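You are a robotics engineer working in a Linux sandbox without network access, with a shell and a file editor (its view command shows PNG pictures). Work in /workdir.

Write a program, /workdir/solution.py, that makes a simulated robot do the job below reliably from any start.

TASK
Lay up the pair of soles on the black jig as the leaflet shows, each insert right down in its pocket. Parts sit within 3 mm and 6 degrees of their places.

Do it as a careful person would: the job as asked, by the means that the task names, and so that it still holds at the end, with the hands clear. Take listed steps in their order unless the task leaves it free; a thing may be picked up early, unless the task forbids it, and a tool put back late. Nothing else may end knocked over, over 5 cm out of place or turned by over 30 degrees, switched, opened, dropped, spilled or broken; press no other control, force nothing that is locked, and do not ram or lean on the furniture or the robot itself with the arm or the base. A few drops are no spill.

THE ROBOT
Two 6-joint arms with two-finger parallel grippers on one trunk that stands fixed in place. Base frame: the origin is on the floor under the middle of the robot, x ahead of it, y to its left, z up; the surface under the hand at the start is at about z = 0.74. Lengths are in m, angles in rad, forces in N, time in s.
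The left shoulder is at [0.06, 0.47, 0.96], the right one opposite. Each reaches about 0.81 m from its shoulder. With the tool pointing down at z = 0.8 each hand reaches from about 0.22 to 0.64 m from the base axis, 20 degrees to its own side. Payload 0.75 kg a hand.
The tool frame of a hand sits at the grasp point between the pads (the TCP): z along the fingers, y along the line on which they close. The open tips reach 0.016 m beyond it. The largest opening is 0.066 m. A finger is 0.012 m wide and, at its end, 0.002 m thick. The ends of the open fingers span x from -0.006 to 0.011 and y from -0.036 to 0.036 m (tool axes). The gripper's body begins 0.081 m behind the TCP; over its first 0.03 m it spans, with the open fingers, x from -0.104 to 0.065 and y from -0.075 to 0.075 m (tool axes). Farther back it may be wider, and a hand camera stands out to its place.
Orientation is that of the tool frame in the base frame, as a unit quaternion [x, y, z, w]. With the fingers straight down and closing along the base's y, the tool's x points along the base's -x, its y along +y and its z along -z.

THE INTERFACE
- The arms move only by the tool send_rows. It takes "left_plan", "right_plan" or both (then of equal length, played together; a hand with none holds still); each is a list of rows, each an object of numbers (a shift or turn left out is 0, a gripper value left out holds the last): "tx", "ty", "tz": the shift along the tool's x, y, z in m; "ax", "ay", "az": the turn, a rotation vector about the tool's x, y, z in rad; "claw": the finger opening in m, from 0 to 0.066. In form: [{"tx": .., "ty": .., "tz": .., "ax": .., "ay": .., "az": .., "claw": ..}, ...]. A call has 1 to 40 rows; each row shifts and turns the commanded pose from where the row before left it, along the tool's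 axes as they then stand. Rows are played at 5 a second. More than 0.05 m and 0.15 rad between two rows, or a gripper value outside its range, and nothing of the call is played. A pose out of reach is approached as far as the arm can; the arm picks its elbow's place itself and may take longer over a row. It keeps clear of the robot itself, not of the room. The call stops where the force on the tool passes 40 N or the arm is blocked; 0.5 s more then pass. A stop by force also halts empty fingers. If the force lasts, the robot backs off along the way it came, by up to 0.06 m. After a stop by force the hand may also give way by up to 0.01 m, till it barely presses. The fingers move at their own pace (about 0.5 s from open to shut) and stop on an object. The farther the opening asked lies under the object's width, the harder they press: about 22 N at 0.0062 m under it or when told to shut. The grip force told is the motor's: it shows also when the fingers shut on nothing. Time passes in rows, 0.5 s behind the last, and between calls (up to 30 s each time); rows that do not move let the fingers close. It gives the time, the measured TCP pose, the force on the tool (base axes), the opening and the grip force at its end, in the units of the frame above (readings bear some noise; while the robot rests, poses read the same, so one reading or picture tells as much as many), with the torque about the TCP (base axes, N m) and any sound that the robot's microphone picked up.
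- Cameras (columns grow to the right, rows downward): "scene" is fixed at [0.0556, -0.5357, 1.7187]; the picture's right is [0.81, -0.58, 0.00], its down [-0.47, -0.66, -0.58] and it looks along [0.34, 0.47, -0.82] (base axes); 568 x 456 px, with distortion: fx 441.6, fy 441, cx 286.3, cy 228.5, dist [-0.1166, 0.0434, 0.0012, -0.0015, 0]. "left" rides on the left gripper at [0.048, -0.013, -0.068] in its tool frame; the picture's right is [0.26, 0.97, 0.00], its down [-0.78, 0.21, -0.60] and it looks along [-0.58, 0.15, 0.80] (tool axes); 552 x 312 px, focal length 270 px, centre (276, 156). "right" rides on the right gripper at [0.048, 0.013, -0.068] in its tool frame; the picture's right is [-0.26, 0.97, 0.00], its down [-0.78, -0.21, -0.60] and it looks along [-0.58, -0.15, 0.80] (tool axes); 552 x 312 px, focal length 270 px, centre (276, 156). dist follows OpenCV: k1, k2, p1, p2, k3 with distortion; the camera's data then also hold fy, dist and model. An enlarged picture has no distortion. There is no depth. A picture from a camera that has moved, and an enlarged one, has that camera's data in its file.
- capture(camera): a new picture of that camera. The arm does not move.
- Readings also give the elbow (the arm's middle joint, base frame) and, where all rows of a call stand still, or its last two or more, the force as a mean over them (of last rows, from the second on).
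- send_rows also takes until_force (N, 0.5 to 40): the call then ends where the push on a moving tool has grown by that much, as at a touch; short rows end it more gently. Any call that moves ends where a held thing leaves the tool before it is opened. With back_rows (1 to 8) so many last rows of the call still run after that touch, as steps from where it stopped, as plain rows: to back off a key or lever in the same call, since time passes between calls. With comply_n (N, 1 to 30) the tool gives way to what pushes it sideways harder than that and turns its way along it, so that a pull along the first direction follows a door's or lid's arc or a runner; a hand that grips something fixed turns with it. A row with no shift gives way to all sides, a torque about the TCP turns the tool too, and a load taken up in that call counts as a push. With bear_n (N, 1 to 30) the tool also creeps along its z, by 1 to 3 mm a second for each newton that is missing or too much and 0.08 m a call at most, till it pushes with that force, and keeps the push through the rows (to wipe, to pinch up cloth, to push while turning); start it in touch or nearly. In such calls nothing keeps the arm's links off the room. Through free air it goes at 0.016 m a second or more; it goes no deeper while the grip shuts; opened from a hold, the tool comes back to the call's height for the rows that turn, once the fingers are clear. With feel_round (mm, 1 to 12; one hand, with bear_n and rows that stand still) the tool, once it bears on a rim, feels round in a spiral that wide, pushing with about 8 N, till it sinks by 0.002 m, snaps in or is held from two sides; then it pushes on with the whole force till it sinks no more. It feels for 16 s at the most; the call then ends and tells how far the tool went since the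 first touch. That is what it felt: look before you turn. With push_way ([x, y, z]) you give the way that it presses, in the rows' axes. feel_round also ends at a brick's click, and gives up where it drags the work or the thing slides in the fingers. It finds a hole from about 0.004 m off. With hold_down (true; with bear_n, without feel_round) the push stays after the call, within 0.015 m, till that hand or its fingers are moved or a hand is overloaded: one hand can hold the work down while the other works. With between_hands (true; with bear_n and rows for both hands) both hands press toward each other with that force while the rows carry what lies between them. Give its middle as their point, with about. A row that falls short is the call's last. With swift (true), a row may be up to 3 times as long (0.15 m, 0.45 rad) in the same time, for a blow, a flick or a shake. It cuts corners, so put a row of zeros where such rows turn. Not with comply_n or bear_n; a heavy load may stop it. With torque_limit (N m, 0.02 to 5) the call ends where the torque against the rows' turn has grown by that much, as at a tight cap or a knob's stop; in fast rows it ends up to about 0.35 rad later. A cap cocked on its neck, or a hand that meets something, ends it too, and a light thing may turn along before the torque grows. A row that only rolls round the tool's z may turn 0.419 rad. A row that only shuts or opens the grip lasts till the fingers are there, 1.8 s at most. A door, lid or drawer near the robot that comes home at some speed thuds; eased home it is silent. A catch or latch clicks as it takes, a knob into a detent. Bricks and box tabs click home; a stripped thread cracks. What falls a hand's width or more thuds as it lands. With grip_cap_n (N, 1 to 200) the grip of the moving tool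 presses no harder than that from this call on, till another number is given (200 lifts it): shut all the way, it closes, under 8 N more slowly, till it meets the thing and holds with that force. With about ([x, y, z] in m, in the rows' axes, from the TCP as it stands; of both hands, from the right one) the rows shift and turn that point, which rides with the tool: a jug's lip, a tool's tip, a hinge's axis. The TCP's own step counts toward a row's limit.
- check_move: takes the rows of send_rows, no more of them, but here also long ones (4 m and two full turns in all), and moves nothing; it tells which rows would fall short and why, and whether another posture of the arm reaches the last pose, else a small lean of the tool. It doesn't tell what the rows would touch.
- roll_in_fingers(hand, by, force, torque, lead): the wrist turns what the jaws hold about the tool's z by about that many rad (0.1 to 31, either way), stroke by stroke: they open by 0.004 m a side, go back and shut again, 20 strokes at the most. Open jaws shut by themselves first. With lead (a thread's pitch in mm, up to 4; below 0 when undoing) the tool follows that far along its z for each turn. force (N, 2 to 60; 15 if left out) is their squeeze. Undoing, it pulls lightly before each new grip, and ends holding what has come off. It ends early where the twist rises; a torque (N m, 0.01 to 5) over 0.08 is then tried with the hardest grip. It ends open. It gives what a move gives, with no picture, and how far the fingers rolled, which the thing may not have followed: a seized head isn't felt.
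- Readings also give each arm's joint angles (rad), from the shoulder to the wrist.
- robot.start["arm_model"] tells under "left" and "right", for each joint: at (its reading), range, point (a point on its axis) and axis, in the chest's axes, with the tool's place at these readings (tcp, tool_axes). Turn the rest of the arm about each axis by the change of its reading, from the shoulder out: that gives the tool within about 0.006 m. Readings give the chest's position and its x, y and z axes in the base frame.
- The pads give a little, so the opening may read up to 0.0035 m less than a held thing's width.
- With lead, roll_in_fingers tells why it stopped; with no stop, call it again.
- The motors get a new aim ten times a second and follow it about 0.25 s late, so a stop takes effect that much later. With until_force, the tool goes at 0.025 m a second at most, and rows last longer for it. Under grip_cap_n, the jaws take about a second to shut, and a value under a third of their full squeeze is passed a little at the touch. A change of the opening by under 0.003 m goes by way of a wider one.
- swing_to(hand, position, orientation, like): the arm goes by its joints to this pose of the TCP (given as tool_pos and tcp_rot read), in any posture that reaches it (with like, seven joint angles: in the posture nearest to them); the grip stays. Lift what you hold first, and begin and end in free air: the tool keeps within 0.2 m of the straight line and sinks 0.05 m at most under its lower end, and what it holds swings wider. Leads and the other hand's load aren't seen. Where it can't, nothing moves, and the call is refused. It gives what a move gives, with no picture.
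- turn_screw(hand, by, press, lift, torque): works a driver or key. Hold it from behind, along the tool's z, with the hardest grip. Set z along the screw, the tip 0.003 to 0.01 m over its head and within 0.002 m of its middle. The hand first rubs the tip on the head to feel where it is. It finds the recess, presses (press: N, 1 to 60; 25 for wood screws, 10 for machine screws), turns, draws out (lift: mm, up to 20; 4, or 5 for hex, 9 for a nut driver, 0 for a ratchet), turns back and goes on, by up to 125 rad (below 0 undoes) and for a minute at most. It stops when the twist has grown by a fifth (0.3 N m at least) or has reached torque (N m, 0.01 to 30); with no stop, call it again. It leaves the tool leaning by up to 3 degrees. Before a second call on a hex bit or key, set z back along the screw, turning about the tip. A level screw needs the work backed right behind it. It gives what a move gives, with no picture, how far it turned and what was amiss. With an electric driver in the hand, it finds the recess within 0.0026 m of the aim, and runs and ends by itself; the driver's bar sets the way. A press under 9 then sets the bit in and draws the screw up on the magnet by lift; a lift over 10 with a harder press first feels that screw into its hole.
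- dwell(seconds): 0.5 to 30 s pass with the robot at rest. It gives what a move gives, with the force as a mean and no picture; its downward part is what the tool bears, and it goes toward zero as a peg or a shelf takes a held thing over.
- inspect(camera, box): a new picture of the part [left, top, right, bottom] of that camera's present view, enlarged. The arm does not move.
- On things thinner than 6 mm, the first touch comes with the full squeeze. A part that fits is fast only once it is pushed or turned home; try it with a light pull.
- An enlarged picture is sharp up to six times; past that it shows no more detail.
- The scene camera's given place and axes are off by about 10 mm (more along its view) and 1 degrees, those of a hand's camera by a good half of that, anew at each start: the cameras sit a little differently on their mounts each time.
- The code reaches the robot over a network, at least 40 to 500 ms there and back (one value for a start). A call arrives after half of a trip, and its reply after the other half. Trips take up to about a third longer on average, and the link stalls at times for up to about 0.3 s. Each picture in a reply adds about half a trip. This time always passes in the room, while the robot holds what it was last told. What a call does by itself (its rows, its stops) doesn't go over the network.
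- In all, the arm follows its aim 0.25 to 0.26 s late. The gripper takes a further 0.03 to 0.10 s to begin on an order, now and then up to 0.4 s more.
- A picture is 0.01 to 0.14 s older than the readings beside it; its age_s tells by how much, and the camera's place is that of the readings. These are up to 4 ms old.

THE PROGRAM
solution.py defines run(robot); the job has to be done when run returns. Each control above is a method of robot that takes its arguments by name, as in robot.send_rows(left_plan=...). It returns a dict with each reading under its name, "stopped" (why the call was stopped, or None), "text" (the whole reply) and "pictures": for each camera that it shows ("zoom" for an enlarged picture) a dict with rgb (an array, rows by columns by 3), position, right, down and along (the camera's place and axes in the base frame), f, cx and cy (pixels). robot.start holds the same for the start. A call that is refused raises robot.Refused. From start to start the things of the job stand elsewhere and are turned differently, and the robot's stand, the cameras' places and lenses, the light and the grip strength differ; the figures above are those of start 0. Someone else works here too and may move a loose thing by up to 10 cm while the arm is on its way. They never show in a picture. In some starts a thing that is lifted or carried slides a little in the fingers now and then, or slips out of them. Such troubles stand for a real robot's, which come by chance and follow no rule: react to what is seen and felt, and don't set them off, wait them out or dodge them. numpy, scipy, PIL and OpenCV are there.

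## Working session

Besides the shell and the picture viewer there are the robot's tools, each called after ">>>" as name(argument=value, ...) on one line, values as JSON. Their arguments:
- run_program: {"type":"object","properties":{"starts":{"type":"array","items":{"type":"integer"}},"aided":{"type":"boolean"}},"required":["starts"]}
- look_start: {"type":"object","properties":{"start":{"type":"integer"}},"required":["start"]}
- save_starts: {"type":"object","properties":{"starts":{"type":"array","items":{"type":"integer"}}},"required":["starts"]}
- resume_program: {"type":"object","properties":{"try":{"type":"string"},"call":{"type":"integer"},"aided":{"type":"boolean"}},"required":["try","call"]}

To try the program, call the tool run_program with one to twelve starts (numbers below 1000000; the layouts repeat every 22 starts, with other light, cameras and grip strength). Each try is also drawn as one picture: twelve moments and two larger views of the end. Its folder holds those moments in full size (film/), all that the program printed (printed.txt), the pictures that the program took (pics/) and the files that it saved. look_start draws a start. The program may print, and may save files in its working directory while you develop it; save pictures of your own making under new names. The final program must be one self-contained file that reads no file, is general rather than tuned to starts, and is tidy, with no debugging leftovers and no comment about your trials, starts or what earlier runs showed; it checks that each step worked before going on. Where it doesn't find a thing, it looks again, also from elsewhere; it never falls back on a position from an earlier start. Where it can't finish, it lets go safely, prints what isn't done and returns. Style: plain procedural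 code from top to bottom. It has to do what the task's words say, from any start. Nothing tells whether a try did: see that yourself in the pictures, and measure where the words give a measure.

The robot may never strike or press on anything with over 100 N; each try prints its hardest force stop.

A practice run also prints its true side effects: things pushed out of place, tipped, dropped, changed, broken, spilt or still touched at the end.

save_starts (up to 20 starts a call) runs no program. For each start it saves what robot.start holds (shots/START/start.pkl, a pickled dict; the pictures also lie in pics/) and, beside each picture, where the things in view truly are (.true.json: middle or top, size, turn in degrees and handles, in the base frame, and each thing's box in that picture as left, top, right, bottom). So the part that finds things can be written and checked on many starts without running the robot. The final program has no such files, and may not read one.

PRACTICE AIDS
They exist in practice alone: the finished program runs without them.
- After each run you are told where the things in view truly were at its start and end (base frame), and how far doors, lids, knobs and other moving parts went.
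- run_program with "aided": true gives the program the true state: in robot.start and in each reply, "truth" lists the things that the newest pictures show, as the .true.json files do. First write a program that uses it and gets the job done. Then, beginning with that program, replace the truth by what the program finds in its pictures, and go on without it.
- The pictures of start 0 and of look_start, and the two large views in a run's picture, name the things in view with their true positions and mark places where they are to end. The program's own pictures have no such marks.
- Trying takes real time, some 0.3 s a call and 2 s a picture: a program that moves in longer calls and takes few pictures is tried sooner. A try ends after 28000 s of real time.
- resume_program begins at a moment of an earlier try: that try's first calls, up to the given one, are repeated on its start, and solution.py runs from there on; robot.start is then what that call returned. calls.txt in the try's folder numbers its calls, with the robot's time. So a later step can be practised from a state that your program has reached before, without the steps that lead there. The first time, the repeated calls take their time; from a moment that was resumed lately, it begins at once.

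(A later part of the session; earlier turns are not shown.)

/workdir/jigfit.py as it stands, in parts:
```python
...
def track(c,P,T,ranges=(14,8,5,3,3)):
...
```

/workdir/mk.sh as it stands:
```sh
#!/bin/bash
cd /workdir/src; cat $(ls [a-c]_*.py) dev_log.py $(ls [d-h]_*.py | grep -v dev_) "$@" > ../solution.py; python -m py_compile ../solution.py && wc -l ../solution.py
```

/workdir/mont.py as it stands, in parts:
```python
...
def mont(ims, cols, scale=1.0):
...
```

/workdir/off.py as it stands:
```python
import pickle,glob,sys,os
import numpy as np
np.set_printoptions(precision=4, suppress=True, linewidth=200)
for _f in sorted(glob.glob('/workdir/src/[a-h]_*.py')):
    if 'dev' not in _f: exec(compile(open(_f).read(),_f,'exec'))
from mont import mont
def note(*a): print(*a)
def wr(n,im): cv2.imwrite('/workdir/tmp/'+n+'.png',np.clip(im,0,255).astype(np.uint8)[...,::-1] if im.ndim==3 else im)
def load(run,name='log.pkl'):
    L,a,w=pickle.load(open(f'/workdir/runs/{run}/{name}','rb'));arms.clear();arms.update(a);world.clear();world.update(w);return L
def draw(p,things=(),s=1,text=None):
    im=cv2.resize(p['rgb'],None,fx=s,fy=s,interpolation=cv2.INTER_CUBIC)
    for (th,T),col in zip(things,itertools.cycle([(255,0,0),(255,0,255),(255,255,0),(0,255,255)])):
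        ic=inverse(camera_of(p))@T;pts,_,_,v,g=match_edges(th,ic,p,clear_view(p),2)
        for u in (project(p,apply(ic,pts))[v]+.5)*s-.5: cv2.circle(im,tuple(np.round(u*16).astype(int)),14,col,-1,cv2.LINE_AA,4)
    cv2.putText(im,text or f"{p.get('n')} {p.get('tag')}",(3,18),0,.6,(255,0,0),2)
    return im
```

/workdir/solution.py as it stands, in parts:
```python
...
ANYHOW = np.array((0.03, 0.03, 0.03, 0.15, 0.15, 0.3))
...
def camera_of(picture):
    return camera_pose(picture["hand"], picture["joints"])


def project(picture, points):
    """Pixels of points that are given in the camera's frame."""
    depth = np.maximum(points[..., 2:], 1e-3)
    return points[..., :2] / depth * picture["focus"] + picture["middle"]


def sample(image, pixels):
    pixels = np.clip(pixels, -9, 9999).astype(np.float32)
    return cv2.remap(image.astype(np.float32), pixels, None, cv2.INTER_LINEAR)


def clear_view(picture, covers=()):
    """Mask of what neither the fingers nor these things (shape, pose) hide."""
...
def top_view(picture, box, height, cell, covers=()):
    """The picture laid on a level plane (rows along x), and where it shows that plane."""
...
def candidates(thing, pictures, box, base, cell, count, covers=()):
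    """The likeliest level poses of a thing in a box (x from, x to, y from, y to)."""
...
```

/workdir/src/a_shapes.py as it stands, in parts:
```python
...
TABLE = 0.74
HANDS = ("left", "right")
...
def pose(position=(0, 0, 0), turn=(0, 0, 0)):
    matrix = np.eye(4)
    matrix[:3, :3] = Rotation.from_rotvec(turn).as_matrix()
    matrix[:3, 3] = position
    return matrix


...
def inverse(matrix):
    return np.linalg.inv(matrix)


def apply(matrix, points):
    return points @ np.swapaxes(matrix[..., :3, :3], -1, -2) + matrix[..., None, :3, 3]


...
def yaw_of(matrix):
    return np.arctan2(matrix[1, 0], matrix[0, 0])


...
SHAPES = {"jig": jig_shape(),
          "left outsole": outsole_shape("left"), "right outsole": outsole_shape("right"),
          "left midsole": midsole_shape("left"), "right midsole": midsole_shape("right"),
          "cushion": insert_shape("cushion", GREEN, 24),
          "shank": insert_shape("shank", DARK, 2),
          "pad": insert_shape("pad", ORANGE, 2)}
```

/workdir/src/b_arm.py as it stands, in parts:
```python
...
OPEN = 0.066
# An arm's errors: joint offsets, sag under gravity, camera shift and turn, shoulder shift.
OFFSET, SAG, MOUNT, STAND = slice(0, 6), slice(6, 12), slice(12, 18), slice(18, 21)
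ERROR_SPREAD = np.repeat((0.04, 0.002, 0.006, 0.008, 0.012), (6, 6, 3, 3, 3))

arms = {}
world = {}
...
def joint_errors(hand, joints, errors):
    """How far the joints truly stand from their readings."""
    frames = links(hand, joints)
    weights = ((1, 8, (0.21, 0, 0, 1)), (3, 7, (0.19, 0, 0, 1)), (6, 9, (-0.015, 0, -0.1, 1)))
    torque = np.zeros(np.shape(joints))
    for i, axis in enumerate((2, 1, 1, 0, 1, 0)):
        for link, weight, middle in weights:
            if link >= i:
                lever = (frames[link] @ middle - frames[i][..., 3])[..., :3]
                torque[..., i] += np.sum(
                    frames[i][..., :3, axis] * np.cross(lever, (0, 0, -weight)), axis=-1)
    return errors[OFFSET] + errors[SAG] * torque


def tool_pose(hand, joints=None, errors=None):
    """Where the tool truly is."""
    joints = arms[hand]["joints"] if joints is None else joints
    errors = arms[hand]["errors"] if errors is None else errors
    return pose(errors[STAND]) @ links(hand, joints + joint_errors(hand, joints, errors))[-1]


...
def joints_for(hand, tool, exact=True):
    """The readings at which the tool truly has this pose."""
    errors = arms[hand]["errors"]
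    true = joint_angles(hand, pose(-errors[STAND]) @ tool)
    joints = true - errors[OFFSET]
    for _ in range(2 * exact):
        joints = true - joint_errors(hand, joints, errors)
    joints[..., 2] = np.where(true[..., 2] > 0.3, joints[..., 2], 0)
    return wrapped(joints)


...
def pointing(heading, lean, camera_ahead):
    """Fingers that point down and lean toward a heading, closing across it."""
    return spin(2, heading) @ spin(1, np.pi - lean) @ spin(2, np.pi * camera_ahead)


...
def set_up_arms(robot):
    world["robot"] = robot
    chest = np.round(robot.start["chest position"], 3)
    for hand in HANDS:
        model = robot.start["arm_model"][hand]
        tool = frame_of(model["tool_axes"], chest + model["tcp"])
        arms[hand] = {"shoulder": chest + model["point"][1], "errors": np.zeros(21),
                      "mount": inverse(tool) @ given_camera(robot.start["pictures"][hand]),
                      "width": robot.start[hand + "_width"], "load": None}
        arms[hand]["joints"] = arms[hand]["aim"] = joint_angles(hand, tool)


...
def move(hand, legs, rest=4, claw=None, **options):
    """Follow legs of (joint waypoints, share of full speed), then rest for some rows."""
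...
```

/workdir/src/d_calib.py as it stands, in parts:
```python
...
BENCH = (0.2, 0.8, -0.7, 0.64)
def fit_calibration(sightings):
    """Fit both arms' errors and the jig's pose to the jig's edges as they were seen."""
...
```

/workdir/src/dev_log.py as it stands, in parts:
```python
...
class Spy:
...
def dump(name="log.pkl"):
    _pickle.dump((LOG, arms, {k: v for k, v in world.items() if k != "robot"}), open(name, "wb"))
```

```bash
cd /workdir; cat src/c_vision.py src/d_calib.py src/dev_log.py src/x1.py
```

```text
# ---------------------------------------------------------------- seeing

# Cross sections of a finger: tool z, least and greatest x, inner and outer y from the pad.
FINGER = MM * np.array([(15.5, -1.5, 9, 0, 2), (-42, -15.5, 25, 3.5, 17),
                        (-50, -17, 31.5, 8, 24), (-66, -20, 31.5, 8, 26)])
# How far a pose may differ from the expected one: shifts and turns in the thing's own axes.
LYING = np.array((0.02, 0.02, 0.001, 0.005, 0.005, 0.3))
ANYHOW = np.array((0.03, 0.03, 0.03, 0.15, 0.15, 0.3))


def finger_corners(width):
    """Corners by finger and cross section, in the tool frame."""
    return np.array([[[(x, side * (width / 2 + y), z) for x in (x0, x1) for y in (y0, y1)]
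                      for z, x0, x1, y0, y1 in FINGER] for side in (-1, 1)])


def photo(hand):
    arm = arms[hand]
    shot = world["robot"].capture(camera=hand)["pictures"][hand]
    arm["joints"] = joint_angles(hand, given_camera(shot) @ inverse(arm["mount"]))
    return {"hand": hand, "joints": arm["joints"], "width": arm["width"], "rgb": shot["rgb"],
            "focus": shot["f"], "middle": np.array((shot["cx"], shot["cy"])) - 0.5}


def camera_of(picture):
    return camera_pose(picture["hand"], picture["joints"])


def project(picture, points):
    """Pixels of points that are given in the camera's frame."""
    depth = np.maximum(points[..., 2:], 1e-3)
    return points[..., :2] / depth * picture["focus"] + picture["middle"]


def sample(image, pixels):
    pixels = np.clip(pixels, -9, 9999).astype(np.float32)
    return cv2.remap(image.astype(np.float32), pixels, None, cv2.INTER_LINEAR)


def clear_view(picture, covers=()):
    """Mask of what neither the fingers nor these things (shape, pose) hide."""
    hand = picture["hand"]
    hidden = np.zeros(picture["rgb"].shape[:2], np.uint8)
    to_camera = inverse(camera_mount(hand, arms[hand]["errors"]))
    for finger in apply(to_camera, finger_corners(picture["width"])):
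        for first, second in zip(finger, finger[1:]):
            corners = np.vstack([first, second])
            points = np.linspace(corners[:, None], corners[None], 12).reshape(-1, 3)
            points = points[points[:, 2] > 4 * MM]
            if len(points):
                cv2.fillConvexPoly(hidden, cv2.convexHull(np.int32(project(picture, points))), 1)
    for thing, place in covers:
        for share in (0, 0.5, 1):
            points = np.c_[thing["outline"], share * thing["height"]]
            pixels = project(picture, apply(inverse(camera_of(picture)) @ place, points))
            cv2.fillPoly(hidden, [np.int32(pixels)], 1)
    hidden[[0, -1]] = hidden[:, [0, -1]] = 1
    return 1 - cv2.dilate(hidden, cv2.getStructuringElement(cv2.MORPH_ELLIPSE, (9, 9)))


def match_edges(thing, in_camera, picture, mask, reach):
    """Look for each edge point within some pixels across the edge.

    Returns the points, their pixels as found, the ways across, and which of them are in
    view and which were found."""
    top, bottom = (project(picture, apply(in_camera, thing[key])) for key in ("top", "bottom"))
    ahead = thing["top"] + 1e-4 * np.cross((0, 0, 1), thing["out"])
    across = (project(picture, apply(in_camera, ahead)) - top)[:, ::-1] * (-1, 1)
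    across /= length(across)[:, None] + 1e-12
    lower = np.sum((bottom - top) * across, axis=1, keepdims=True) > 0
    points, pixels = np.where(lower, thing["bottom"], thing["top"]), np.where(lower, bottom, top)

    offsets = np.arange(-reach - 4, reach + 4.1, 0.5)
    strip = pixels[:, None] + offsets[:, None] * across[:, None]
    profile = np.einsum("ijk,ik->ij", sample(picture["rgb"], strip), thing["colour"])
    step = -2 * ndimage.gaussian_filter1d(profile, 1.5, order=1)
    crest = -8 * ndimage.gaussian_filter1d(profile, 2.5, order=2)
    free = sample(mask, strip)[:, 7:-7] > 0.5
    strength, offsets = np.where(thing["line"][:, None], crest, step)[:, 7:-7], offsets[7:-7]
    before, here, after = strength[:, :-2], strength[:, 1:-1], strength[:, 2:]
    peaks = (here >= before) & (here > after) & free[:, 1:-1] & (here > 2.5)
    liking = peaks * here * (1 - 0.6 * (offsets[1:-1] / reach) ** 2)
    best = np.arange(len(points)), liking.argmax(axis=1)
    bend = np.minimum(before[best] - 2 * here[best] + after[best], -1e-6)
    shift = offsets[1:-1][best[1]] + 0.25 * np.clip((before[best] - after[best]) / bend, -1, 1)
    in_view = free[:, len(offsets) // 2] & (apply(in_camera, points)[:, 2] > 0.02)
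    return points, pixels + shift[:, None] * across, across, in_view, in_view & peaks[best]


def track(thing, expected, spread, pictures, reaches=(10, 6, 4, 2.5, 2), covers=(), start=None):
    """Fit a thing's pose to its edges in pictures.

    Returns the pose, the share of its edges in view that fit, how much of the thing was
    in view (1 for all of it in one picture), and the matches of the last picture."""
    place = expected if start is None else start
    views = [(each, inverse(camera_of(each)), clear_view(each, covers)) for each in pictures]
    for reach in reaches:
        found = [match_edges(thing, to_camera @ place, picture, mask, reach)
                 for picture, to_camera, mask in views]
        for _ in range(3):
            slopes, misses = [np.diag(1 / spread)], [between(expected, place) / spread]
            fitting = 0
            for (picture, to_camera, _), (points, pixels, across, _, good) in zip(views, found):
                points, pixels, across = points[good], pixels[good], across[good]
                seen = apply(to_camera @ place, points)
                miss = np.sum((project(picture, seen) - pixels) * across, axis=1)
                way = np.c_[across, -np.sum(across * seen[:, :2], axis=1) / seen[:, 2]]
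                way = way * picture["focus"] / seen[:, 2:] @ (to_camera @ place)[:3, :3]
                weight = 1 / np.hypot(1, 4 * miss / reach)
                slopes.append(np.c_[way, np.cross(points, way)] * weight[:, None])
                misses.append(miss * weight)
                close = np.abs(miss) < 1.2
                fitting += close.sum()
            step = -np.linalg.lstsq(np.vstack(slopes), np.concatenate(misses), rcond=None)[0]
            place = place @ pose(step[:3], step[3:])
    in_view = sum(each[3].sum() for each in found)
    return {"pose": place, "fit": fitting / max(in_view, 1), "seen": in_view / len(thing["top"]),
            "matches": (points[close], pixels[close], across[close])}


def top_view(picture, box, height, cell, covers=()):
    """The picture laid on a level plane (rows along x), and where it shows that plane."""
    x, y = np.meshgrid(np.arange(box[0], box[1], cell), np.arange(box[2], box[3], cell),
                       indexing="ij")
    points = apply(inverse(camera_of(picture)), np.dstack([x, y, np.full_like(x, height)]))
    pixels = project(picture, points)
    steep = length(points) < 1.9 * (camera_of(picture)[2, 3] - height)
    return sample(picture["rgb"], pixels), steep & (sample(clear_view(picture, covers), pixels) > 0.9)


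def candidates(thing, pictures, box, base, cell, count, covers=()):
    """The likeliest level poses of a thing in a box (x from, x to, y from, y to)."""
    colours, which = np.unique(np.c_[thing["colour"], thing["line"]], axis=0, return_inverse=True)
    which, angles = which.ravel(), np.arange(16) * np.pi / 8
    margin = int(length(thing["top"][:, :2]).max() / cell) + 2
    wide = np.add(box, margin * cell * np.array((-1, 1, -1, 1)))
    votes, voters = 0, 0
    for picture in pictures:
        image, valid = top_view(picture, wide, base + thing["top"][:, 2].mean(), cell / 2, covers)
        image, valid = cv2.pyrDown(image), cv2.erode(np.uint8(valid), np.ones((5, 5)))[::2, ::2]
        layers = []
        for *colour, line in colours:
            value = image @ np.float32(colour)
            down, right = np.gradient(value)
            crest = cv2.morphologyEx(value, cv2.MORPH_TOPHAT, np.ones((3, 3)))
            for angle in angles:
                step = -down * np.cos(angle) - right * np.sin(angle)
                sharp = np.maximum(step, 0) ** 3 / (down ** 2 + right ** 2 + 1e-3)
                vote = cv2.dilate(np.float32(crest if line else sharp), np.ones((2, 2)))
                layers.append(vote / (vote + 6) * valid)
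        votes, voters = votes + np.array(layers), voters + np.float32(valid)
    votes = np.where(voters > 0, votes / np.maximum(voters, 1), np.float32(0.2))

    rows, columns = np.subtract(voters.shape, 2 * margin)
    best, best_yaw = np.zeros((rows, columns), np.float32), np.zeros((rows, columns))
    picked = np.arange(0, len(which), max(1, len(which) // 48))
    for yaw in np.arange(0, 2 * np.pi / thing["turns"], max(2 / margin, 0.07)):
        points = np.int32(np.round(apply(spin(2, yaw), thing["top"][picked]) / cell)) + margin
        out = apply(spin(2, yaw), thing["out"][picked])
        layer = 16 * which[picked] + np.int32(
            np.round(np.arctan2(out[:, 1], out[:, 0]) * 8 / np.pi)) % 16
        score = sum(votes[k, i:i + rows, j:j + columns] for k, (i, j, _) in zip(layer, points))
        best, best_yaw = np.maximum(best, score), np.where(score > best, yaw, best_yaw)
    peaks = np.argwhere(best == ndimage.maximum_filter(best, 7))
    peaks = peaks[np.argsort(-best[tuple(peaks.T)])[:count]]
    return [(best[i, j] / len(picked),
             pose((box[0] + i * cell, box[2] + j * cell, base), (0, 0, best_yaw[i, j])))
            for i, j in peaks]


# ---------------------------------------------------------------- calibrating on the jig

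BENCH = (0.2, 0.8, -0.7, 0.64)


def fit_calibration(sightings):
    """Fit both arms' errors and the jig's pose to the jig's edges as they were seen."""
    def unpack(values):
        jig = pose((*values[42:44], TABLE), (0, 0, values[44]))
        return dict(zip(HANDS, values[:42].reshape(2, 21))), jig

    def misses(values):
        errors, jig = unpack(values)
        result = [values[:42] / np.tile(ERROR_SPREAD, 2)]
        for hand in HANDS:
            mine = [each for each in sightings if each[0]["hand"] == hand]
            joints = np.reshape([picture["joints"] for picture, _ in mine], (-1, 6))
            views = inverse(camera_pose(hand, joints, errors[hand])) @ jig
            for view, (picture, (points, pixels, across)) in zip(views, mine):
                miss = np.sum((project(picture, apply(view, points)) - pixels) * across, axis=1)
                result.append(miss * np.sqrt(40 / len(miss)))
        return np.concatenate(result)

    start = np.r_[arms["left"]["errors"], arms["right"]["errors"],
                  world["jig"][:2, 3], yaw_of(world["jig"])]
    fit = optimize.least_squares(misses, start, method="lm", x_scale=0.01, ftol=1e-4)
    errors, world["jig"] = unpack(fit.x)
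    for hand in HANDS:
        arms[hand]["errors"] = errors[hand]
    return np.sqrt(np.sum(fit.fun[42:] ** 2) / (40 * len(sightings)))


def sight_jig(picture, search):
    """The jig's edges in one picture, or None."""
    jig = SHAPES["jig"]
    guesses = [world["jig"]] if "jig" in world else []
    if search:
        guesses += [guess for _, guess in candidates(jig, [picture], BENCH, TABLE, 0.004, 2)]
    fits = [track(jig, guess @ spin(2, turn * np.pi), ANYHOW, [picture], (20, 14, 10, 6, 4, 2))
            for guess in guesses for turn in range(1 + search)]
    best = max(fits, key=lambda fit: fit["fit"] * (fit["seen"] > 0.3))
    return best if best["fit"] > 0.7 and best["seen"] > 0.3 else None


def viewpoint(hand, target, distance, turn):
    """The tool poses from which the upper half of the picture shows a target."""
    sight = distance * np.array([(0, -0.2, 0.98)])
    tool = np.array(turn)
    tool[..., :3, 3] = target - apply(turn @ arms[hand]["mount"], sight)[..., 0, :]
    return tool


def jig_viewpoints(hand, count):
    """Postures that look at the jig and differ from one another as much as possible."""
    turns = np.array([pointing(heading, lean, ahead) for heading in np.arange(12) * np.pi / 6
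                      for lean in (0.1, 0.35, 0.6) for ahead in (0, 1)])
    tools = np.concatenate([viewpoint(hand, apply(world["jig"], np.array([(x, y, 0)]))[0], far, turns)
                            for x in (-0.03, 0.03) for y in (-0.03, 0.03) for far in (0.17, 0.27)])
    joints = joints_for(hand, tools)
    downward = (tools @ arms[hand]["mount"])[:, 2, 2] < -0.72
    joints = joints[allowed(joints, 0.12) & downward & (tools[:, 2, 3] > TABLE + 0.085)]
    chosen = [arms[hand]["joints"]]
    for _ in range(count):
        apart = length((joints[:, None] - chosen) * (4, 3, 2, 2, 2, 0.7)).min(axis=1)
        chosen.append(joints[apart.argmax()])
    return sorted(chosen[1:], key=lambda each: each[5] * np.sign(-chosen[0][5]))


def park(hand):
    spot = arms[hand]["shoulder"] * (1, 0.8, 1) + (0.28, 0, 0.03)
    return travel(hand, pose(spot) @ pointing(0, 0.2, 1), claw=OPEN)


def survey(hand, shift=0.0):
    """Pictures of this hand's half of the bench from above."""
    side, pictures = np.sign(arms[hand]["shoulder"][1]), []
    for x, y in ((0.33, 0.36), (0.48, 0.35), (0.63, 0.3), (0.48, 0.13), (0.35, 0.06)):
        target = (x + shift, side * (y - shift) - 0.03, TABLE)
        if travel(hand, viewpoint(hand, target, 0.33, pointing(side * 0.15, 0.4, 1)), claw=OPEN):
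            pictures.append(photo(hand))
    return pictures


import pickle as _pickle, time as _time
np.set_printoptions(precision=4, suppress=True, linewidth=200)
LOG = []
TRUTH = {}
_notes = open("notes.txt", "w")
def note(*a):
    print(round(world.get("time", 0), 1), *a, file=_notes, flush=True)
class Spy:
    def __init__(self, robot):
        self.robot, self.start, self.Refused, self.n = robot, robot.start, robot.Refused, 0
    def __getattr__(self, name):
        def call(**kw):
            r = getattr(self.robot, name)(**kw)
            self.n += 1
            if "time_s" in r: world["time"] = r["time_s"]; world["reply"] = r
            if "truth" in r: world["truth"] = r["truth"]
            if r.get("stopped") or "short" in r["text"]: note("CALL", self.n, name, r["stopped"], r["text"][:200].replace("\n", " "))
            return r
        return call
_photo = photo
def photo(hand):
    p = _photo(hand)
    LOG.append(dict(p, n=world["robot"].n, tag=world.get("tag"), truth=world.get("truth"), load=arms[hand]["load"] and dict(arms[hand]["load"])))
    return p
def dump(name="log.pkl"):
    _pickle.dump((LOG, arms, {k: v for k, v in world.items() if k != "robot"}), open(name, "wb"))


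def travel(hand, tool, claw=None):
    q = joints_for(hand, tool)
    if not allowed(q): note("not allowed", hand, q); return False
    low = min(tool[2, 3], tool_pose(hand)[2, 3])
    path = np.linspace(arms[hand]["aim"], q, 12)
    tools = tool_pose(hand, path)
    tools[1:-1, 2, 3] = np.maximum(tools[1:-1, 2, 3], TABLE + 0.11)
    p2 = joints_for(hand, tools)
    return move(hand, [(np.where(allowed(p2)[:, None], p2, path), 1)], claw=claw)


def run(robot):
    set_up_arms(Spy(robot))
    try:
        for hand in HANDS: park(hand)
        sightings = []
        for hand in HANDS:
            world["tag"] = "survey"
            pictures = survey(hand)
            world["tag"] = "jig"
            for picture in pictures[::-1]:
                t = _time.process_time()
                fit = sight_jig(picture, not any(p["hand"] == hand for p, _ in sightings))
                if fit:
                    world.setdefault("jig", flat(fit["pose"], TABLE))
                    sightings.append((picture, fit["matches"]))
                    note(hand, "survey", fit["fit"], fit["seen"], fit_calibration(sightings), _time.process_time() - t)
                else: note(hand, "no jig")
            for joints in jig_viewpoints(hand, 9):
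                travel(hand, tool_pose(hand, joints))
                picture = photo(hand)
                fit = sight_jig(picture, False) or sight_jig(picture, True)
                if fit:
                    sightings.append((picture, fit["matches"]))
                    note(hand, joints, fit["fit"], fit["seen"], between(world["jig"], fit["pose"]) * 1000, fit_calibration(sightings))
                else: note(hand, joints, "no jig")
            park(hand)
        note(world["jig"], [arms[h]["errors"] * 1000 for h in HANDS])
    finally:
        dump()
```

View /workdir/start0/pics/000_scene.png

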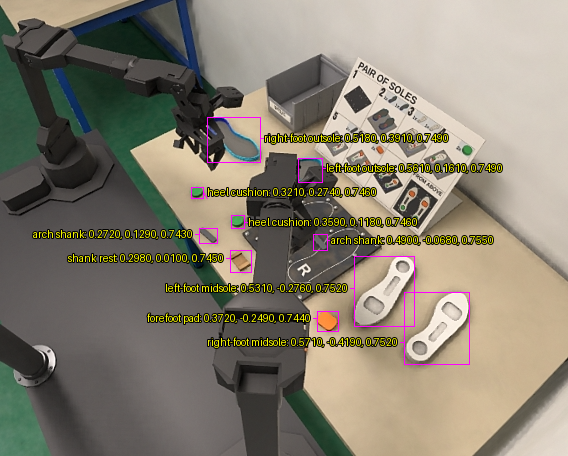

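```bash
cd /workdir; cat t.py; cat mont.py; cat runs/009_start0/notes.txt | cut -c1-220
```

```text
from off import *
J=SHAPES['jig']
def test(S,hand,use):
    mine=[x for x in S if x[0]['hand']==hand];Q=np.array([x[0]['joints'] for x in mine]);D=np.array([x[3] for x in mine])
    sig=np.r_[ERROR_SPREAD,[.01]*2,[.01]*6,.005,.02,[.002]*3,[.003]*6,.003,.003,[.003]*6];groups=dict(tilt=[21,22],gain=range(23,29),f=[29],k1=[30],links=[31,32,33],back=range(34,40),scale=[40,41],gsign=range(42,48))
    idx=list(range(21))+[i for g in use for i in groups[g]]
    def f(v,per=False):
        x=np.zeros(48);x[idx]=v;out=[]
        e1=np.zeros(21);e1[SAG]=1;g=joint_errors(hand,Q,e1)
        q=Q+joint_errors(hand,Q,x[:21])+x[23:29]*(Q-Q.mean(0))+x[34:40]*D+x[42:48]*np.tanh(g/.03);F=links(hand,q);T=F[-1].copy();T[:,:3,3]+=x[31]*F[1][:,:3,0]+x[32]*F[2][:,:3,0]
        C=pose(x[STAND])@world['jig']@pose((0,0,0),(x[21],x[22],0))@inverse(world['jig'])@T@camera_mount(hand,x[:21]);V=inverse(C)@world['jig']
        for view,(p,(pts,px,n),*_) in zip(V,mine):
            X=apply(view,pts*(1+x[40],1+x[41],1));u=X[:,:2]/X[:,2:];u=u*(1+x[29]+x[30]*(u**2).sum(1,keepdims=True))*p['focus']+p['middle']
            out.append(((u-px)*n).sum(1)*np.sqrt(40/len(n))/.4)
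        return np.concatenate(out+[v/sig[idx]])
    r=optimize.least_squares(f,np.r_[arms[hand]['errors'],np.zeros(len(idx)-21)],method='lm',x_scale=.01,ftol=1e-4)
    return np.sqrt((r.fun[:-len(idx)]**2).sum()/40/len(mine))*.4,r.x[21:]*1000
for s in(10,3,0,1):
    L=load(f'009_start{s}');S=[]
    for k,p in enumerate(L):
        f=track(J,world['jig'],ANYHOW,[p],(6,4,3,2))
        if f['seen']>.3 and f['fit']>.7:
            pts,px,n=f['matches'];S.append((p,f['matches'],np.mean(((project(p,apply(inverse(camera_of(p))@f['pose'],pts))-px)*n).sum(1)**2),np.sign(p['joints']-L[k-1]['joints'])))
    for h in HANDS:
        print(s,h,'floor',np.sqrt(np.mean([x[2] for x in S if x[0]['hand']==h])).round(3),{'+'.join(u):float(test(S,h,u)[0].round(3)) for u in([],['tilt'],['gain'],['f'],['k1'],['links'],['back'],['scale'],['gsign'])})
import sys, cv2, numpy as np
def mont(ims, cols, scale=1.0):
    ims=[cv2.resize(i,None,fx=scale,fy=scale,interpolation=cv2.INTER_AREA if scale<1 else cv2.INTER_CUBIC) for i in ims]
    h=max(i.shape[0] for i in ims); w=max(i.shape[1] for i in ims)
    rows=(len(ims)+cols-1)//cols
    o=np.zeros((rows*h,cols*w,3),np.uint8)
    for k,i in enumerate(ims):
        if i.ndim==2: i=np.dstack([i]*3)
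        o[k//cols*h:k//cols*h+i.shape[0],k%cols*w:k%cols*w+i.shape[1]]=i
    return o
if __name__=='__main__':
    out,cols,scale=sys.argv[1],int(sys.argv[2]),float(sys.argv[3])
    ims=[]
    for f in sys.argv[4:]:
        i=cv2.imread(f); cv2.putText(i,'/'.join(f.split('/')[-3::2])[-30:],(3,14),0,0.45,(0,0,255),1); ims.append(i)
    cv2.imwrite(out,mont(ims,cols,scale))
24.6 left survey 0.95625 0.5 0.2935624524951361 2.323492933
24.6 left survey 0.9629629629629629 0.759375 0.27202257851088246 1.0737793100000004
24.6 left no jig
24.6 left no jig
24.6 left survey 0.9793103448275862 0.453125 0.2660894974135784 1.0114889529999997
31.9 left [-0.9427 -0.5477  0.6847  0.2835  0.947   2.6444] 0.9704641350210971 0.740625 [ 2.2423  1.8174 -0.7347 -0.9437  8.1018 -1.0684] 0.2638994639486812
34.9 left [-0.9715 -0.8714  1.2668  0.388   0.7136  2.4858] 0.9679144385026738 0.584375 [ 1.8694 -0.034  -0.3134  1.5584  7.8488 -0.2396] 0.2920031075477552
38.2 left [-1.1033 -0.6891  0.9459  0.586   1.1452  1.866 ] 0.9698492462311558 0.621875 [ 1.1891 -0.0706 -0.4131 -2.2855  6.2584  0.0873] 0.2941979695525461
43.1 left [-0.7953 -0.6329  0.7675 -0.0818  1.4158  0.8241] 0.9772727272727273 0.825 [ 1.0825 -2.2683  0.7011  1.3278  6.2833 -2.3282] 0.30297688293580494
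47.2 left [-0.9814 -0.6245  0.7521  0.0344  1.4043 -0.4268] 0.9761904761904762 0.7875 [-0.1814  0.8732 -0.0727  1.9113  6.8077 -2.4636] 0.30736338430029775
53.1 left [-0.6659 -0.6794  0.9281 -0.5607  1.0468 -1.9806] 0.9770114942528736 0.54375 [ 0.1702 -0.4154 -0.3455  3.2322 11.8691 -3.0954] 0.31143125789013637
56.0 left [-0.7486 -0.491   0.5775 -0.4893  1.1476 -2.1531] 0.978448275862069 0.725 [ 0.192  -0.8046 -0.1691 -2.0821  8.2028 -1.3527] 0.3500037810419155
59.1 left [-0.7949 -0.8682  1.2613 -0.2537  0.6579 -2.6957] 0.9576719576719577 0.590625 [ 0.5057  0.497  -0.5192  6.6322 15.3879 -4.3485] 0.36696744498251715
62.2 left [-0.7927 -0.5356  0.6618 -0.1951  0.9185 -2.7749] 0.978448275862069 0.725 [ 0.4955 -0.1345 -0.4526 -0.2887  5.8454 -0.9047] 0.361090595321495
84.8 right survey 0.9253731343283582 0.41875 0.35900747749655965 2.127911707000001
84.8 right survey 0.8808510638297873 0.734375 0.3504453924393848 0.8679172149999985
84.8 right no jig
84.8 right survey 0.8061224489795918 0.30625 0.342650914387844 0.8977372789999976
84.8 right survey 0.7924528301886793 0.33125 0.33450677636468934 1.0519090139999996
92.6 right [ 0.7496 -0.9872  1.4188 -0.2611  0.5343 -2.7596] 0.9313304721030042 0.728125 [-5.555   4.1118  1.2861 -0.5486 12.6865  4.8597] 0.33472753875442246
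96.3 right [ 0.8981 -0.6132  1.0118 -0.1936  0.822  -2.6829] 0.9915254237288136 0.36875 [ 1.7211 -0.1318 -1.3739  3.7785 13.1833 -3.1071] 0.33746743169964344
101.1 right [ 0.9877 -0.5971  0.7365 -0.6368  1.39   -1.5373] 0.9828326180257511 0.728125 [ 0.6211  0.0638 -0.0694 -2.9075  0.0987 -0.1838] 0.3337762664804209
105.2 right [ 0.7002 -0.5663  0.6076  0.0698  1.4852 -1.4067] 0.9675675675675676 0.578125 [ 0.0403 -0.3326  0.1179 -7.8365  0.1948 -0.217 ] 0.3303527416704118
108.7 right [ 0.6657 -0.8999  1.1985  0.0561  1.1847 -0.94  ] 0.9776951672862454 0.840625 [-0.262   0.1273 -0.5537 -6.2582 -1.0154  1.6392] 0.33332589940512913
113.8 right [ 0.9583 -0.8076  1.0417 -0.114   1.2513  0.9751] 0.9820627802690582 0.696875 [ 0.3579 -0.1244 -0.1486 -4.0514 -0.5337 -0.8977] 0.3286728378254715
118.5 right [ 0.5015 -0.5729  0.6914  0.5733  1.4663  1.4738] 0.9777777777777777 0.5625 [-0.0065 -0.138  -0.2793 -5.9848  3.4215  1.4165] 0.3284845513045614
122.8 right [ 0.6482 -1.0727  1.5549  0.4096  0.5447  2.4236] 0.9682539682539683 0.590625 [ 0.2344 -0.0962 -0.1663 -9.7002 14.3215  4.0429] 0.3298742004511126
126.4 right [ 0.7457 -0.4339  0.665   0.0972  0.9809  2.7828] 0.9668874172185431 0.471875 [ 0.3098  0.0444 -0.2545 -1.4701  3.429  -0.6153] 0.3284435974269807
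137.9 [[ 1.      0.0088  0.      0.4836]
 [-0.0088  1.     -0.     -0.0528]
 [-0.      0.      1.      0.74  ]
 [ 0.      0.      0.      1.    ]] [array([-13.7976,   3.0443,  -6.7387,  16.1349, -47.6609, -45.2208,   0.    ,   0.2459,  -0.4927,   2.0951,  -1.9208,  -0.031 ,   1.104 ,  -1.1121, -11.576 ,   2.5634,   1.5657,  -1.19
        -0.3066,  -2.3414]), array([-20.576 ,  -5.9591,  -1.6171,  35.5047,  26.2114, -15.804 ,   0.    ,   0.215 ,   0.8381,  -0.6923,  -0.0416,   0.0039,   3.4715,   5.0226,   4.4521,  -8.4586,   0.0548,  -1.1146,   3.
         0.3065,  -1.2111])]
```

```bash
cd /workdir; python - <<'E'
import re
s=open('src/b_arm.py').read()
s=s.replace('''# An arm's errors: joint offsets, sag under gravity, camera shift and turn, shoulder shift.
OFFSET, SAG, MOUNT, STAND = slice(0, 6), slice(6, 12), slice(12, 18), slice(18, 21)
ERROR_SPREAD = np.repeat((0.04, 0.002, 0.006, 0.008, 0.012), (6, 6, 3, 3, 3))
''','''# An arm's errors: joint offsets, sag under gravity, joint gains, and shifts and turns of the
# camera on the hand and of the arm against the bench.
OFFSET, SAG, GAIN, MOUNT, STAND = (slice(i, i + 6) for i in range(0, 30, 6))
ERROR_SPREAD = np.repeat((0.04, 0.002, 0.008, 0.006, 0.008, 0.012, 0.012, 1e-4),
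                         (6, 6, 6, 3, 3, 3, 2, 1))
BENCH_MIDDLE = pose((0.5, 0, TABLE))
''')
s=s.replace('''    return errors[OFFSET] + errors[SAG] * torque
''','''    usual = (-1.6 * arms[hand]["shoulder"][1], -0.7, 0.9, 0, 1.1, 0)
    return errors[OFFSET] + errors[SAG] * torque + errors[GAIN] * (joints - usual)


def stand(errors):
    return BENCH_MIDDLE @ pose(errors[STAND][:3], errors[STAND][3:]) @ inverse(BENCH_MIDDLE)
''')
s=s.replace("return pose(errors[STAND]) @ links","return stand(errors) @ links")
s=s.replace("pose(-errors[STAND]) @ tool","inverse(stand(errors)) @ tool")
s=s.replace('"errors": np.zeros(21)','"errors": np.zeros(30)')
open('src/b_arm.py','w').write(s)
s=open('src/d_calib.py').read()
s=s.replace("values[42:44]","values[60:62]").replace("values[44]","values[62]").replace("values[:42].reshape(2, 21)","values[:60].reshape(2, 30)").replace("values[:42]","values[:60]").replace("fit.fun[42:]","fit.fun[60:]")
s=s.replace("result.append(miss * np.sqrt(40 / len(miss)))","result.append(miss * np.sqrt(40 / len(miss)) / 0.5)").replace("return np.sqrt(np.sum(fit.fun[60:] ** 2) / (40 * len(sightings)))","return 0.5 * np.sqrt(np.sum(fit.fun[60:] ** 2) / (40 * len(sightings)))")
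open('src/d_calib.py','w').write(s)
E
cat > t2.py <<'E'
from off import *
import time
J=SHAPES['jig']
for s in(0,1,2,3,5,8,9,10):
    L=load(f'009_start{s}');S=[]
    for h in HANDS:
        e=arms[h]['errors'];arms[h]['errors']=np.r_[e[:12],np.zeros(6),e[12:21],0,0,0]
    for k,p in enumerate(L):
        f=track(J,world['jig'],ANYHOW,[p],(6,4,3,2))
        if f['seen']>.3 and f['fit']>.7: S.append((p,f['matches']))
    t=time.time();r=fit_calibration(S)
    print(s,len(S),round(r,3),round(time.time()-t,1),world['jig'][:2,3])
    for h in HANDS: print('  ',(arms[h]['errors']*1000).round(1).tolist())
    pickle.dump((L,arms,world),open(f'runs/009_start{s}/log2.pkl','wb'))
E
python t2.py
```

```text
0 25 0.199 1.9 [ 0.4826 -0.052 ]
   [-13.8, 22.7, 0.5, 16.6, -47.7, -46.2, -0.0, -1.6, -1.2, 1.2, -1.1, -0.0, 0.8, 7.8, -3.0, -5.0, -2.0, 0.5, 0.9, -1.1, -11.5, 4.2, 1.9, -1.0, -3.2, -1.3, 1.8, -3.6, -5.9, 0.0]
   [-19.9, -4.4, 3.0, 35.8, 25.8, -15.8, -0.0, 0.5, -0.3, -1.0, 0.8, 0.0, 0.5, -2.9, -1.4, 0.6, 0.4, 0.1, 3.2, 5.4, 3.7, -8.7, 0.9, -0.4, 3.2, 1.3, 1.0, 4.9, -3.0, -0.0]
1 24 0.237 2.0 [ 0.4802 -0.044 ]
   [20.8, 10.3, -7.5, -14.1, 68.6, 17.7, 0.0, 0.1, -0.7, 0.7, -3.6, 0.1, -1.5, -0.7, -0.3, -4.2, -2.3, 1.0, 1.2, -3.3, 1.1, 3.0, -3.1, -1.6, 3.0, 1.6, 1.2, -1.6, -4.9, -0.0]
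   [10.0, 8.8, -1.2, 14.3, -53.7, -10.8, 0.0, -0.7, 0.8, 0.1, 0.8, -0.0, 0.3, 1.4, -2.4, -2.7, -0.7, 0.3, -7.5, -1.1, -3.4, 3.7, 5.2, 4.1, -3.0, -1.6, 2.4, 1.9, -5.3, 0.0]
2 23 0.208 2.2 [ 0.5324 -0.049 ]
   [6.3, 2.3, 4.9, -2.3, 12.4, 23.1, 0.0, -0.4, 0.1, 0.0, 0.8, 0.0, -1.2, 0.3, -1.7, -5.6, -2.8, 0.4, -8.6, -1.5, -8.3, -6.2, -4.4, -1.2, 1.1, -1.6, 2.0, -3.3, -0.8, 0.0]
   [5.3, -2.3, 15.0, -9.4, -31.8, 5.9, -0.0, -0.8, -0.5, 1.5, -0.9, -0.0, 1.5, -0.1, -8.2, -1.8, -2.6, -0.2, 3.4, -1.5, 7.2, 0.2, -0.6, -0.5, -1.1, 1.6, -1.6, 2.4, -1.6, -0.0]
3 24 0.246 2.2 [ 0.5384 -0.0619]
   [3.8, 15.9, -5.2, -71.6, -73.8, -55.3, 0.0, -1.6, -1.9, 0.7, -1.4, -0.1, -2.7, 4.3, -1.0, -0.6, 6.8, 0.3, -0.8, -6.3, -0.9, -12.8, 2.4, -0.9, -0.5, 2.5, -1.5, 1.6, 2.8, -0.0]
   [-8.9, 15.2, -8.1, -34.4, 6.7, 47.8, -0.0, -0.7, 0.7, 0.1, 0.3, 0.0, -0.0, 1.8, -1.4, -0.3, -1.1, -0.1, 6.0, 5.9, 2.0, 7.7, 2.2, 3.3, 0.5, -2.5, 0.7, -3.3, -7.3, 0.0]
5 24 0.184 1.5 [ 0.4838 -0.049 ]
   [3.5, 6.8, -9.5, -6.4, 1.1, -38.2, 0.0, 0.1, -0.0, -0.9, 0.8, 0.0, -0.8, 0.8, 1.7, 1.4, 2.1, 0.0, -5.0, -7.6, 9.8, -10.8, 1.9, 0.1, 1.0, -0.2, 0.1, -1.4, -2.6, -0.0]
   [6.9, 9.3, 3.2, -13.8, -24.3, 2.1, -0.0, -0.9, -0.4, -2.1, 2.6, -0.0, -0.6, 3.2, -1.1, -0.1, 0.3, -0.1, -8.2, -2.3, 0.9, -7.1, 8.9, 7.6, -1.0, 0.2, -0.8, -1.5, -2.0, 0.0]
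8 24 0.216 1.2 [ 0.5327 -0.047 ]
   [-15.3, 2.9, 0.4, 62.4, 0.2, -6.3, 0.0, -0.4, -0.1, 0.6, 0.3, 0.0, 0.2, 1.0, -1.2, -2.9, -2.1, 0.1, -0.4, -5.8, -3.2, 1.0, -5.6, -4.4, -1.4, -3.2, -0.7, 0.0, 0.3, 0.0]
   [1.2, -5.2, 17.0, 6.7, -11.5, -14.3, 0.0, -0.4, -1.7, -0.2, 1.2, -0.0, 2.1, -0.9, -6.0, -0.9, -2.9, 0.0, 2.2, -5.3, 2.3, 0.8, 14.1, 9.5, 1.4, 3.2, -2.8, 1.9, -1.9, -0.0]
9 23 0.212 1.2 [ 0.5304 -0.0496]
   [-5.4, 14.7, -8.2, 18.6, 16.4, 40.5, 0.0, -1.1, -0.7, 0.1, 0.4, -0.0, -1.2, 3.3, 0.9, -0.8, -1.0, -0.2, 3.6, -0.1, -2.6, 1.0, -8.1, -4.4, -2.2, 1.2, 0.4, -3.1, 4.8, 0.0]
   [-17.2, 4.9, 5.8, 53.6, 3.6, -16.6, 0.0, -0.7, -0.4, -0.5, 1.2, -0.0, -1.2, 0.6, -3.4, -1.4, -2.0, 0.1, 0.9, 5.3, 4.4, 0.4, 9.1, 5.8, 2.2, -1.2, 1.4, 3.9, -3.7, -0.0]
10 25 0.315 2.1 [ 0.4729 -0.0513]
   [-12.3, 15.7, -3.3, 27.1, 14.4, 25.4, -0.0, 0.0, -0.6, 0.4, 0.1, 0.0, -2.6, -2.2, 0.4, -1.3, -1.3, 0.0, -7.8, 0.4, 5.4, -9.9, 1.4, 3.2, -3.3, 1.1, 5.7, -0.5, -7.8, -0.0]
   [-22.0, -3.6, 5.6, 56.2, 65.8, -8.3, 0.0, -0.4, 0.9, 2.7, 0.8, -0.1, -0.6, -3.0, -7.9, -0.1, -1.5, -0.6, 2.1, -4.5, -7.9, 2.8, -4.9, -4.3, 3.3, -1.1, -2.4, 3.2, 0.4, 0.0]
```

```bash
cd /workdir; sed -i "s/name='log.pkl'/name=None/; s#L,a,w=pickle.load(open(f'/workdir/runs/{run}/{name}','rb'))#name=name or ('log2.pkl' if os.path.exists(f'/workdir/runs/{run}/log2.pkl') else 'log.pkl');L,a,w=pickle.load(open(f'/workdir/runs/{run}/{name}','rb'))#" off.py; cat > t3.py <<'E'
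from off import *
ims=[]
for s in(0,3,9,10):
    L=load(f'009_start{s}');P=[p for p in L if p['tag']=='survey']
    V=[top_view(p,BENCH,TABLE+.005,.002) for p in P]
    a=np.array([np.where(v[...,None],i,np.nan) for i,v in V]);m=np.nan_to_num(np.nanmedian(a,axis=0))
    ims.append(np.uint8(m[::-1,::-1]))
wr('a',mont(ims,2))
E
python t3.py 2>/dev/null
```

```text
(no output)
```

View /workdir/tmp/a.png

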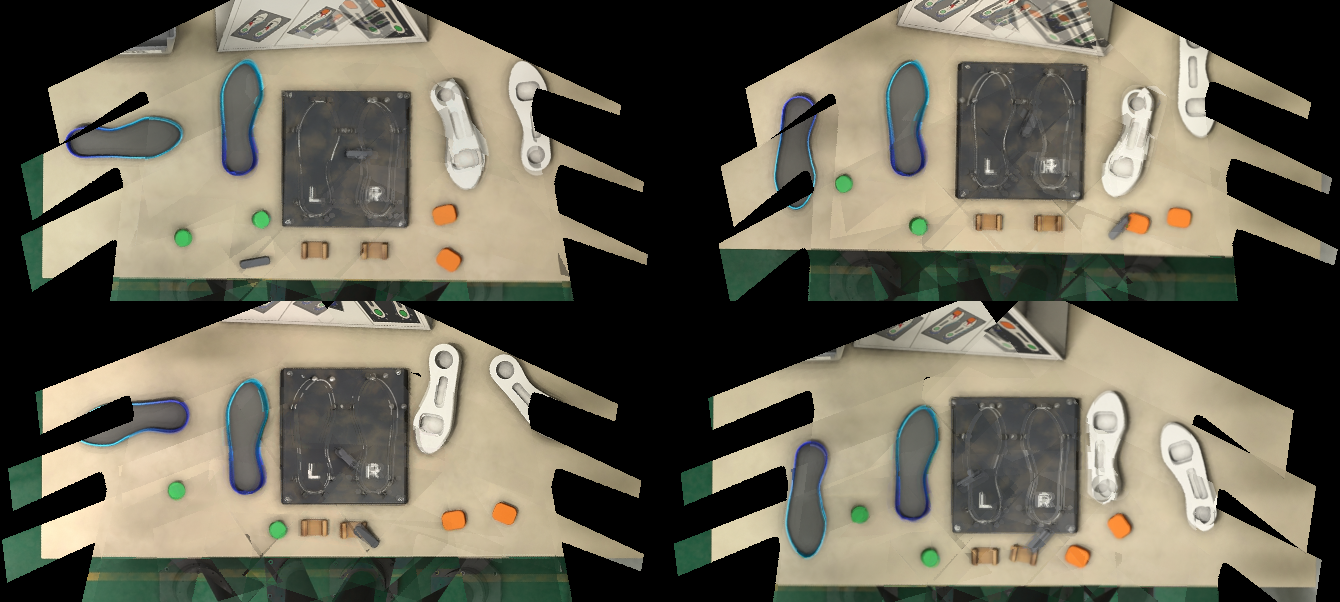

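```bash
cd /workdir; cat > t4.py <<'E'
from off import *
import time
NAMES={'left outsole':'left-foot outsole','right outsole':'right-foot outsole','left midsole':'left-foot midsole','right midsole':'right-foot midsole','cushion':'heel cushion','shank':'arch shank','pad':'forefoot pad'}
def truths(L):
    T=[]
    for p in L:
        for t in p['truth'] or []:
            if not any(u['name']==t['name'] and np.linalg.norm(np.subtract(u['centre'],t['centre']))<.004 for u in T): T.append(t)
    return T
def colour(th,T,P):
    pts=np.c_[th['outline']*.6,th['height']];o=[]
    for p in P:
        px=project(p,apply(inverse(camera_of(p))@T,pts))[None];ok=sample(clear_view(p),px)[0]>.5
        o.append(sample(p['rgb'],px)[0][ok])
    return np.median(np.vstack(o),axis=0)
if __name__=='__main__':
  for s in map(int,sys.argv[1:]):
    L=load(f'009_start{s}');P=[p for p in L if p['tag']=='survey'];T=truths(L)
    for k,nm in NAMES.items():
        th=SHAPES[k];t=time.time()
        C=candidates(th,P,BENCH,TABLE,.002 if ' ' not in k else .004,4 if ' ' not in k else 2)
        if k=='shank':
            j=world['jig'][:2,3];C+=candidates(th,P,(j[0]-.13,j[0]+.13,j[1]-.12,j[1]+.12),TABLE+.012,.002,3)
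        t=time.time()-t
        for sc,g in C:
            f=track(th,g,np.array((.02,.02,.003,.05,.05,.3)),P,(4,3,2))
            tt=min([u for u in T if u['name']==nm],key=lambda u:np.linalg.norm(np.subtract(u['centre'][:2],f['pose'][:2,3])))
            d=(f['pose'][:2,3]-tt['centre'][:2])*1000
            print(s,k,f"{t:.1f}s sc{sc:.2f} fit{f['fit']:.2f} seen{f['seen']:.1f}",d.round(0),round(np.degrees(yaw_of(f['pose']))),round(tt['yaw']) if np.abs(d).max()<25 else '--',colour(th,f['pose'],P))
E
python t4.py 0 10
```

```text
0 left outsole 2.1s sc0.72 fit0.75 seen2.9 [ 3. -4.] -2 -1 [96.9927 96.7148 93.1812]
0 left outsole 2.1s sc0.50 fit0.58 seen1.4 [-51. 226.] -73 -- [96.4985 96.9434 90.9961]
0 right outsole 2.0s sc0.64 fit0.92 seen1.3 [ 6. -3.] -87 -86 [98.875  98.1895 93.8867]
0 right outsole 2.0s sc0.54 fit0.22 seen2.8 [  50. -227.] -3 -- [96.4375 96.     93.    ]
0 left midsole 2.1s sc0.82 fit1.00 seen3.4 [-0. -1.] -165 -165 [219.9971 221.5654 212.3037]
0 left midsole 2.1s sc0.59 fit0.55 seen1.1 [  39. -147.] 8 -- [222.0674 216.8398 204.0938]
0 right midsole 2.1s sc0.70 fit1.00 seen1.0 [-2. -2.] 7 7 [221.5312 216.4551 204.7256]
0 right midsole 2.1s sc0.65 fit0.52 seen3.5 [-40. 139.] -167 -- [216.3984 214.125  201.7578]
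0 cushion 4.1s sc0.81 fit0.78 seen2.9 [ 4. -1.] 18 -67 [ 70.8701 190.2227  95.5469]
0 cushion 4.1s sc0.78 fit0.16 seen3.4 [ 3. -1.] -22 68 [ 78.645  198.0664 102.0625]
0 cushion 4.1s sc0.35 fit0.38 seen1.8 [302.  31.] 10 -- [78.1768 95.5566 91.501 ]
0 cushion 4.1s sc0.32 fit0.28 seen2.0 [213.  18.] 7 -- [74.2627 75.5967 73.1001]
0 shank 8.2s sc0.56 fit0.40 seen1.2 [268.  85.] 123 -- [140.4443 148.0693 127.6641]
0 shank 8.2s sc0.56 fit0.26 seen1.4 [264. -84.] 39 -- [184.5078 175.2109 157.5215]
0 shank 8.2s sc0.55 fit0.70 seen2.8 [ 3. -1.] 100 101 [104.6743 106.1621 107.9629]
0 shank 8.2s sc0.55 fit0.41 seen1.1 [277.  70.] 123 -- [168.8066 152.7949 138.2129]
0 shank 8.2s sc0.44 fit0.65 seen3.4 [ 1. -3.] 88 89 [103.75   106.0625 108.7207]
0 shank 8.2s sc0.36 fit0.24 seen5.2 [-81. -62.] 54 -- [107.5518 105.1055 102.6875]
0 shank 8.2s sc0.36 fit0.26 seen4.4 [  90. -114.] 108 -- [77.4395 77.8672 76.334 ]
0 pad 4.7s sc0.79 fit0.91 seen2.9 [-1.  0.] 149 -33 [235.0156 130.5347  52.9258]
0 pad 4.7s sc0.78 fit0.85 seen5.0 [ 0. -2.] 15 -166 [235.4023 135.8906  59.9902]
0 pad 4.7s sc0.45 fit0.48 seen1.8 [278. 402.] 41 -- [98.0684 98.9062 92.2422]
0 pad 4.7s sc0.44 fit0.50 seen2.0 [156. 550.] 53 -- [88.5781 89.3169 83.9414]
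10 left outsole 2.1s sc0.72 fit0.73 seen4.2 [-7. -2.] -4 -4 [98.7471 99.4111 94.4609]
10 left outsole 2.1s sc0.52 fit0.53 seen2.1 [-79. 226.] -171 -- [94.     94.8125 88.7188]
10 right outsole 2.0s sc0.68 fit0.95 seen2.2 [-7. -2.] 174 175 [93.3052 94.2524 88.5791]
10 right outsole 2.0s sc0.55 fit0.26 seen4.2 [  67. -212.] -7 -- [98.105  99.5029 94.8433]
10 left midsole 1.9s sc0.86 fit0.99 seen3.1 [-10.  -3.] -1 0 [243.2275 240.9531 229.6401]
10 left midsole 1.9s sc0.71 fit0.53 seen2.4 [ -64. -166.] 19 -- [233.0957 227.8755 214.2373]
10 right midsole 1.8s sc0.85 fit0.98 seen2.2 [-10.   1.] 18 18 [241.9717 238.5312 226.96  ]
10 right midsole 1.8s sc0.68 fit0.21 seen3.1 [ 46. 173.] -3 -- [242.6973 240.3555 228.9961]
10 cushion 4.3s sc0.78 fit0.60 seen3.7 [-6. -1.] 33 122 [ 57.1367 159.3047  76.8457]
10 cushion 4.3s sc0.77 fit0.72 seen2.5 [-8. -1.] 12 107 [ 76.25   181.3594  97.6875]
10 cushion 4.3s sc0.35 fit0.26 seen3.1 [ 191. -127.] 12 -- [87.6455 96.6699 91.9395]
10 cushion 4.3s sc0.31 fit0.26 seen2.7 [-74. 104.] 18 -- [71.0957 73.3711 76.1938]
10 shank 8.1s sc0.60 fit0.32 seen1.0 [ 269. -120.] 41 -- [81.2656 83.686  72.8687]
10 shank 8.1s sc0.58 fit0.44 seen1.0 [ 276. -114.] 44 -- [82.5435 78.707  70.1182]
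10 shank 8.1s sc0.54 fit0.39 seen1.0 [313.  39.] 125 -- [138.1777 103.9297  93.7891]
10 shank 8.1s sc0.53 fit0.41 seen1.0 [305.  50.] 127 -- [129.5645 137.981  113.3096]
10 shank 8.1s sc0.41 fit0.63 seen4.5 [-8. -1.] 120 -60 [ 99.1055 102.2148 104.1836]
10 shank 8.1s sc0.39 fit0.41 seen4.2 [  8. -15.] 141 -42 [117.0752 115.0752 111.3691]
10 shank 8.1s sc0.36 fit0.28 seen5.3 [63.  8.] 1 -- [104.7617 105.8965 104.7803]
10 pad 4.9s sc0.80 fit0.83 seen4.4 [-9. -1.] 124 125 [254.3125 143.9492  57.1113]
10 pad 4.9s sc0.78 fit0.88 seen3.2 [-8. -1.] 157 156 [252.4375 142.9668  57.5117]
10 pad 4.9s sc0.45 fit0.32 seen3.0 [260. 319.] 44 -- [97.8193 99.1934 92.8438]
10 pad 4.9s sc0.43 fit0.25 seen1.9 [194. 530.] 156 -- [90.127  90.1147 86.377 ]
```

```bash
cd /workdir; cat > src/x2.py <<'E'
def run(robot):
    set_up_arms(Spy(robot))
    D = []
    hand = "right"; arm = arms[hand]
    def go(legs, tag, rest=3):
        move(hand, legs, rest=rest)
        D.append((tag, world["time"], arm["aim"].copy(), arm["joints"].copy(), world["reply"]["right_joint angles"]))
    rng = np.random.default_rng(0)
    for k, (xy, h, lean) in enumerate((((0.5, 0.01), 0, 0.6), ((0.42, -0.11), 0, 0.35))):
        q = joints_for(hand, pose((*xy, 0.83)) @ pointing(h, lean, 1))
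        up = joints_for(hand, pose((*xy, 0.88)) @ pointing(h, lean, 1))
        go([([up], 1)], "up"); go([([q], 0.4)], "down")
        st = np.array((0.7, 3, 1.5, 1.5, 1.5, 1)) * 1e-3
        for sgn in (-1, 1):
            for i in range(18):
                go([([arm["aim"] + sgn * st], 1)], f"stair{k}", 2)
        back = np.array((12, 45, 25, 20, 20, 15)) * 1e-3
        for i in range(6):
            g = q + rng.normal(size=6) * 0.002
            go([([g - back] * 1, 0.25), ([g - back + 1e-6], 1), ([g - back + 2e-6], 1), ([g], 0.2)], f"return{k}")
    _pickle.dump(D, open("D.pkl", "wb"))
E
./mk.sh x2.py
```

```text
651 ../solution.py
```

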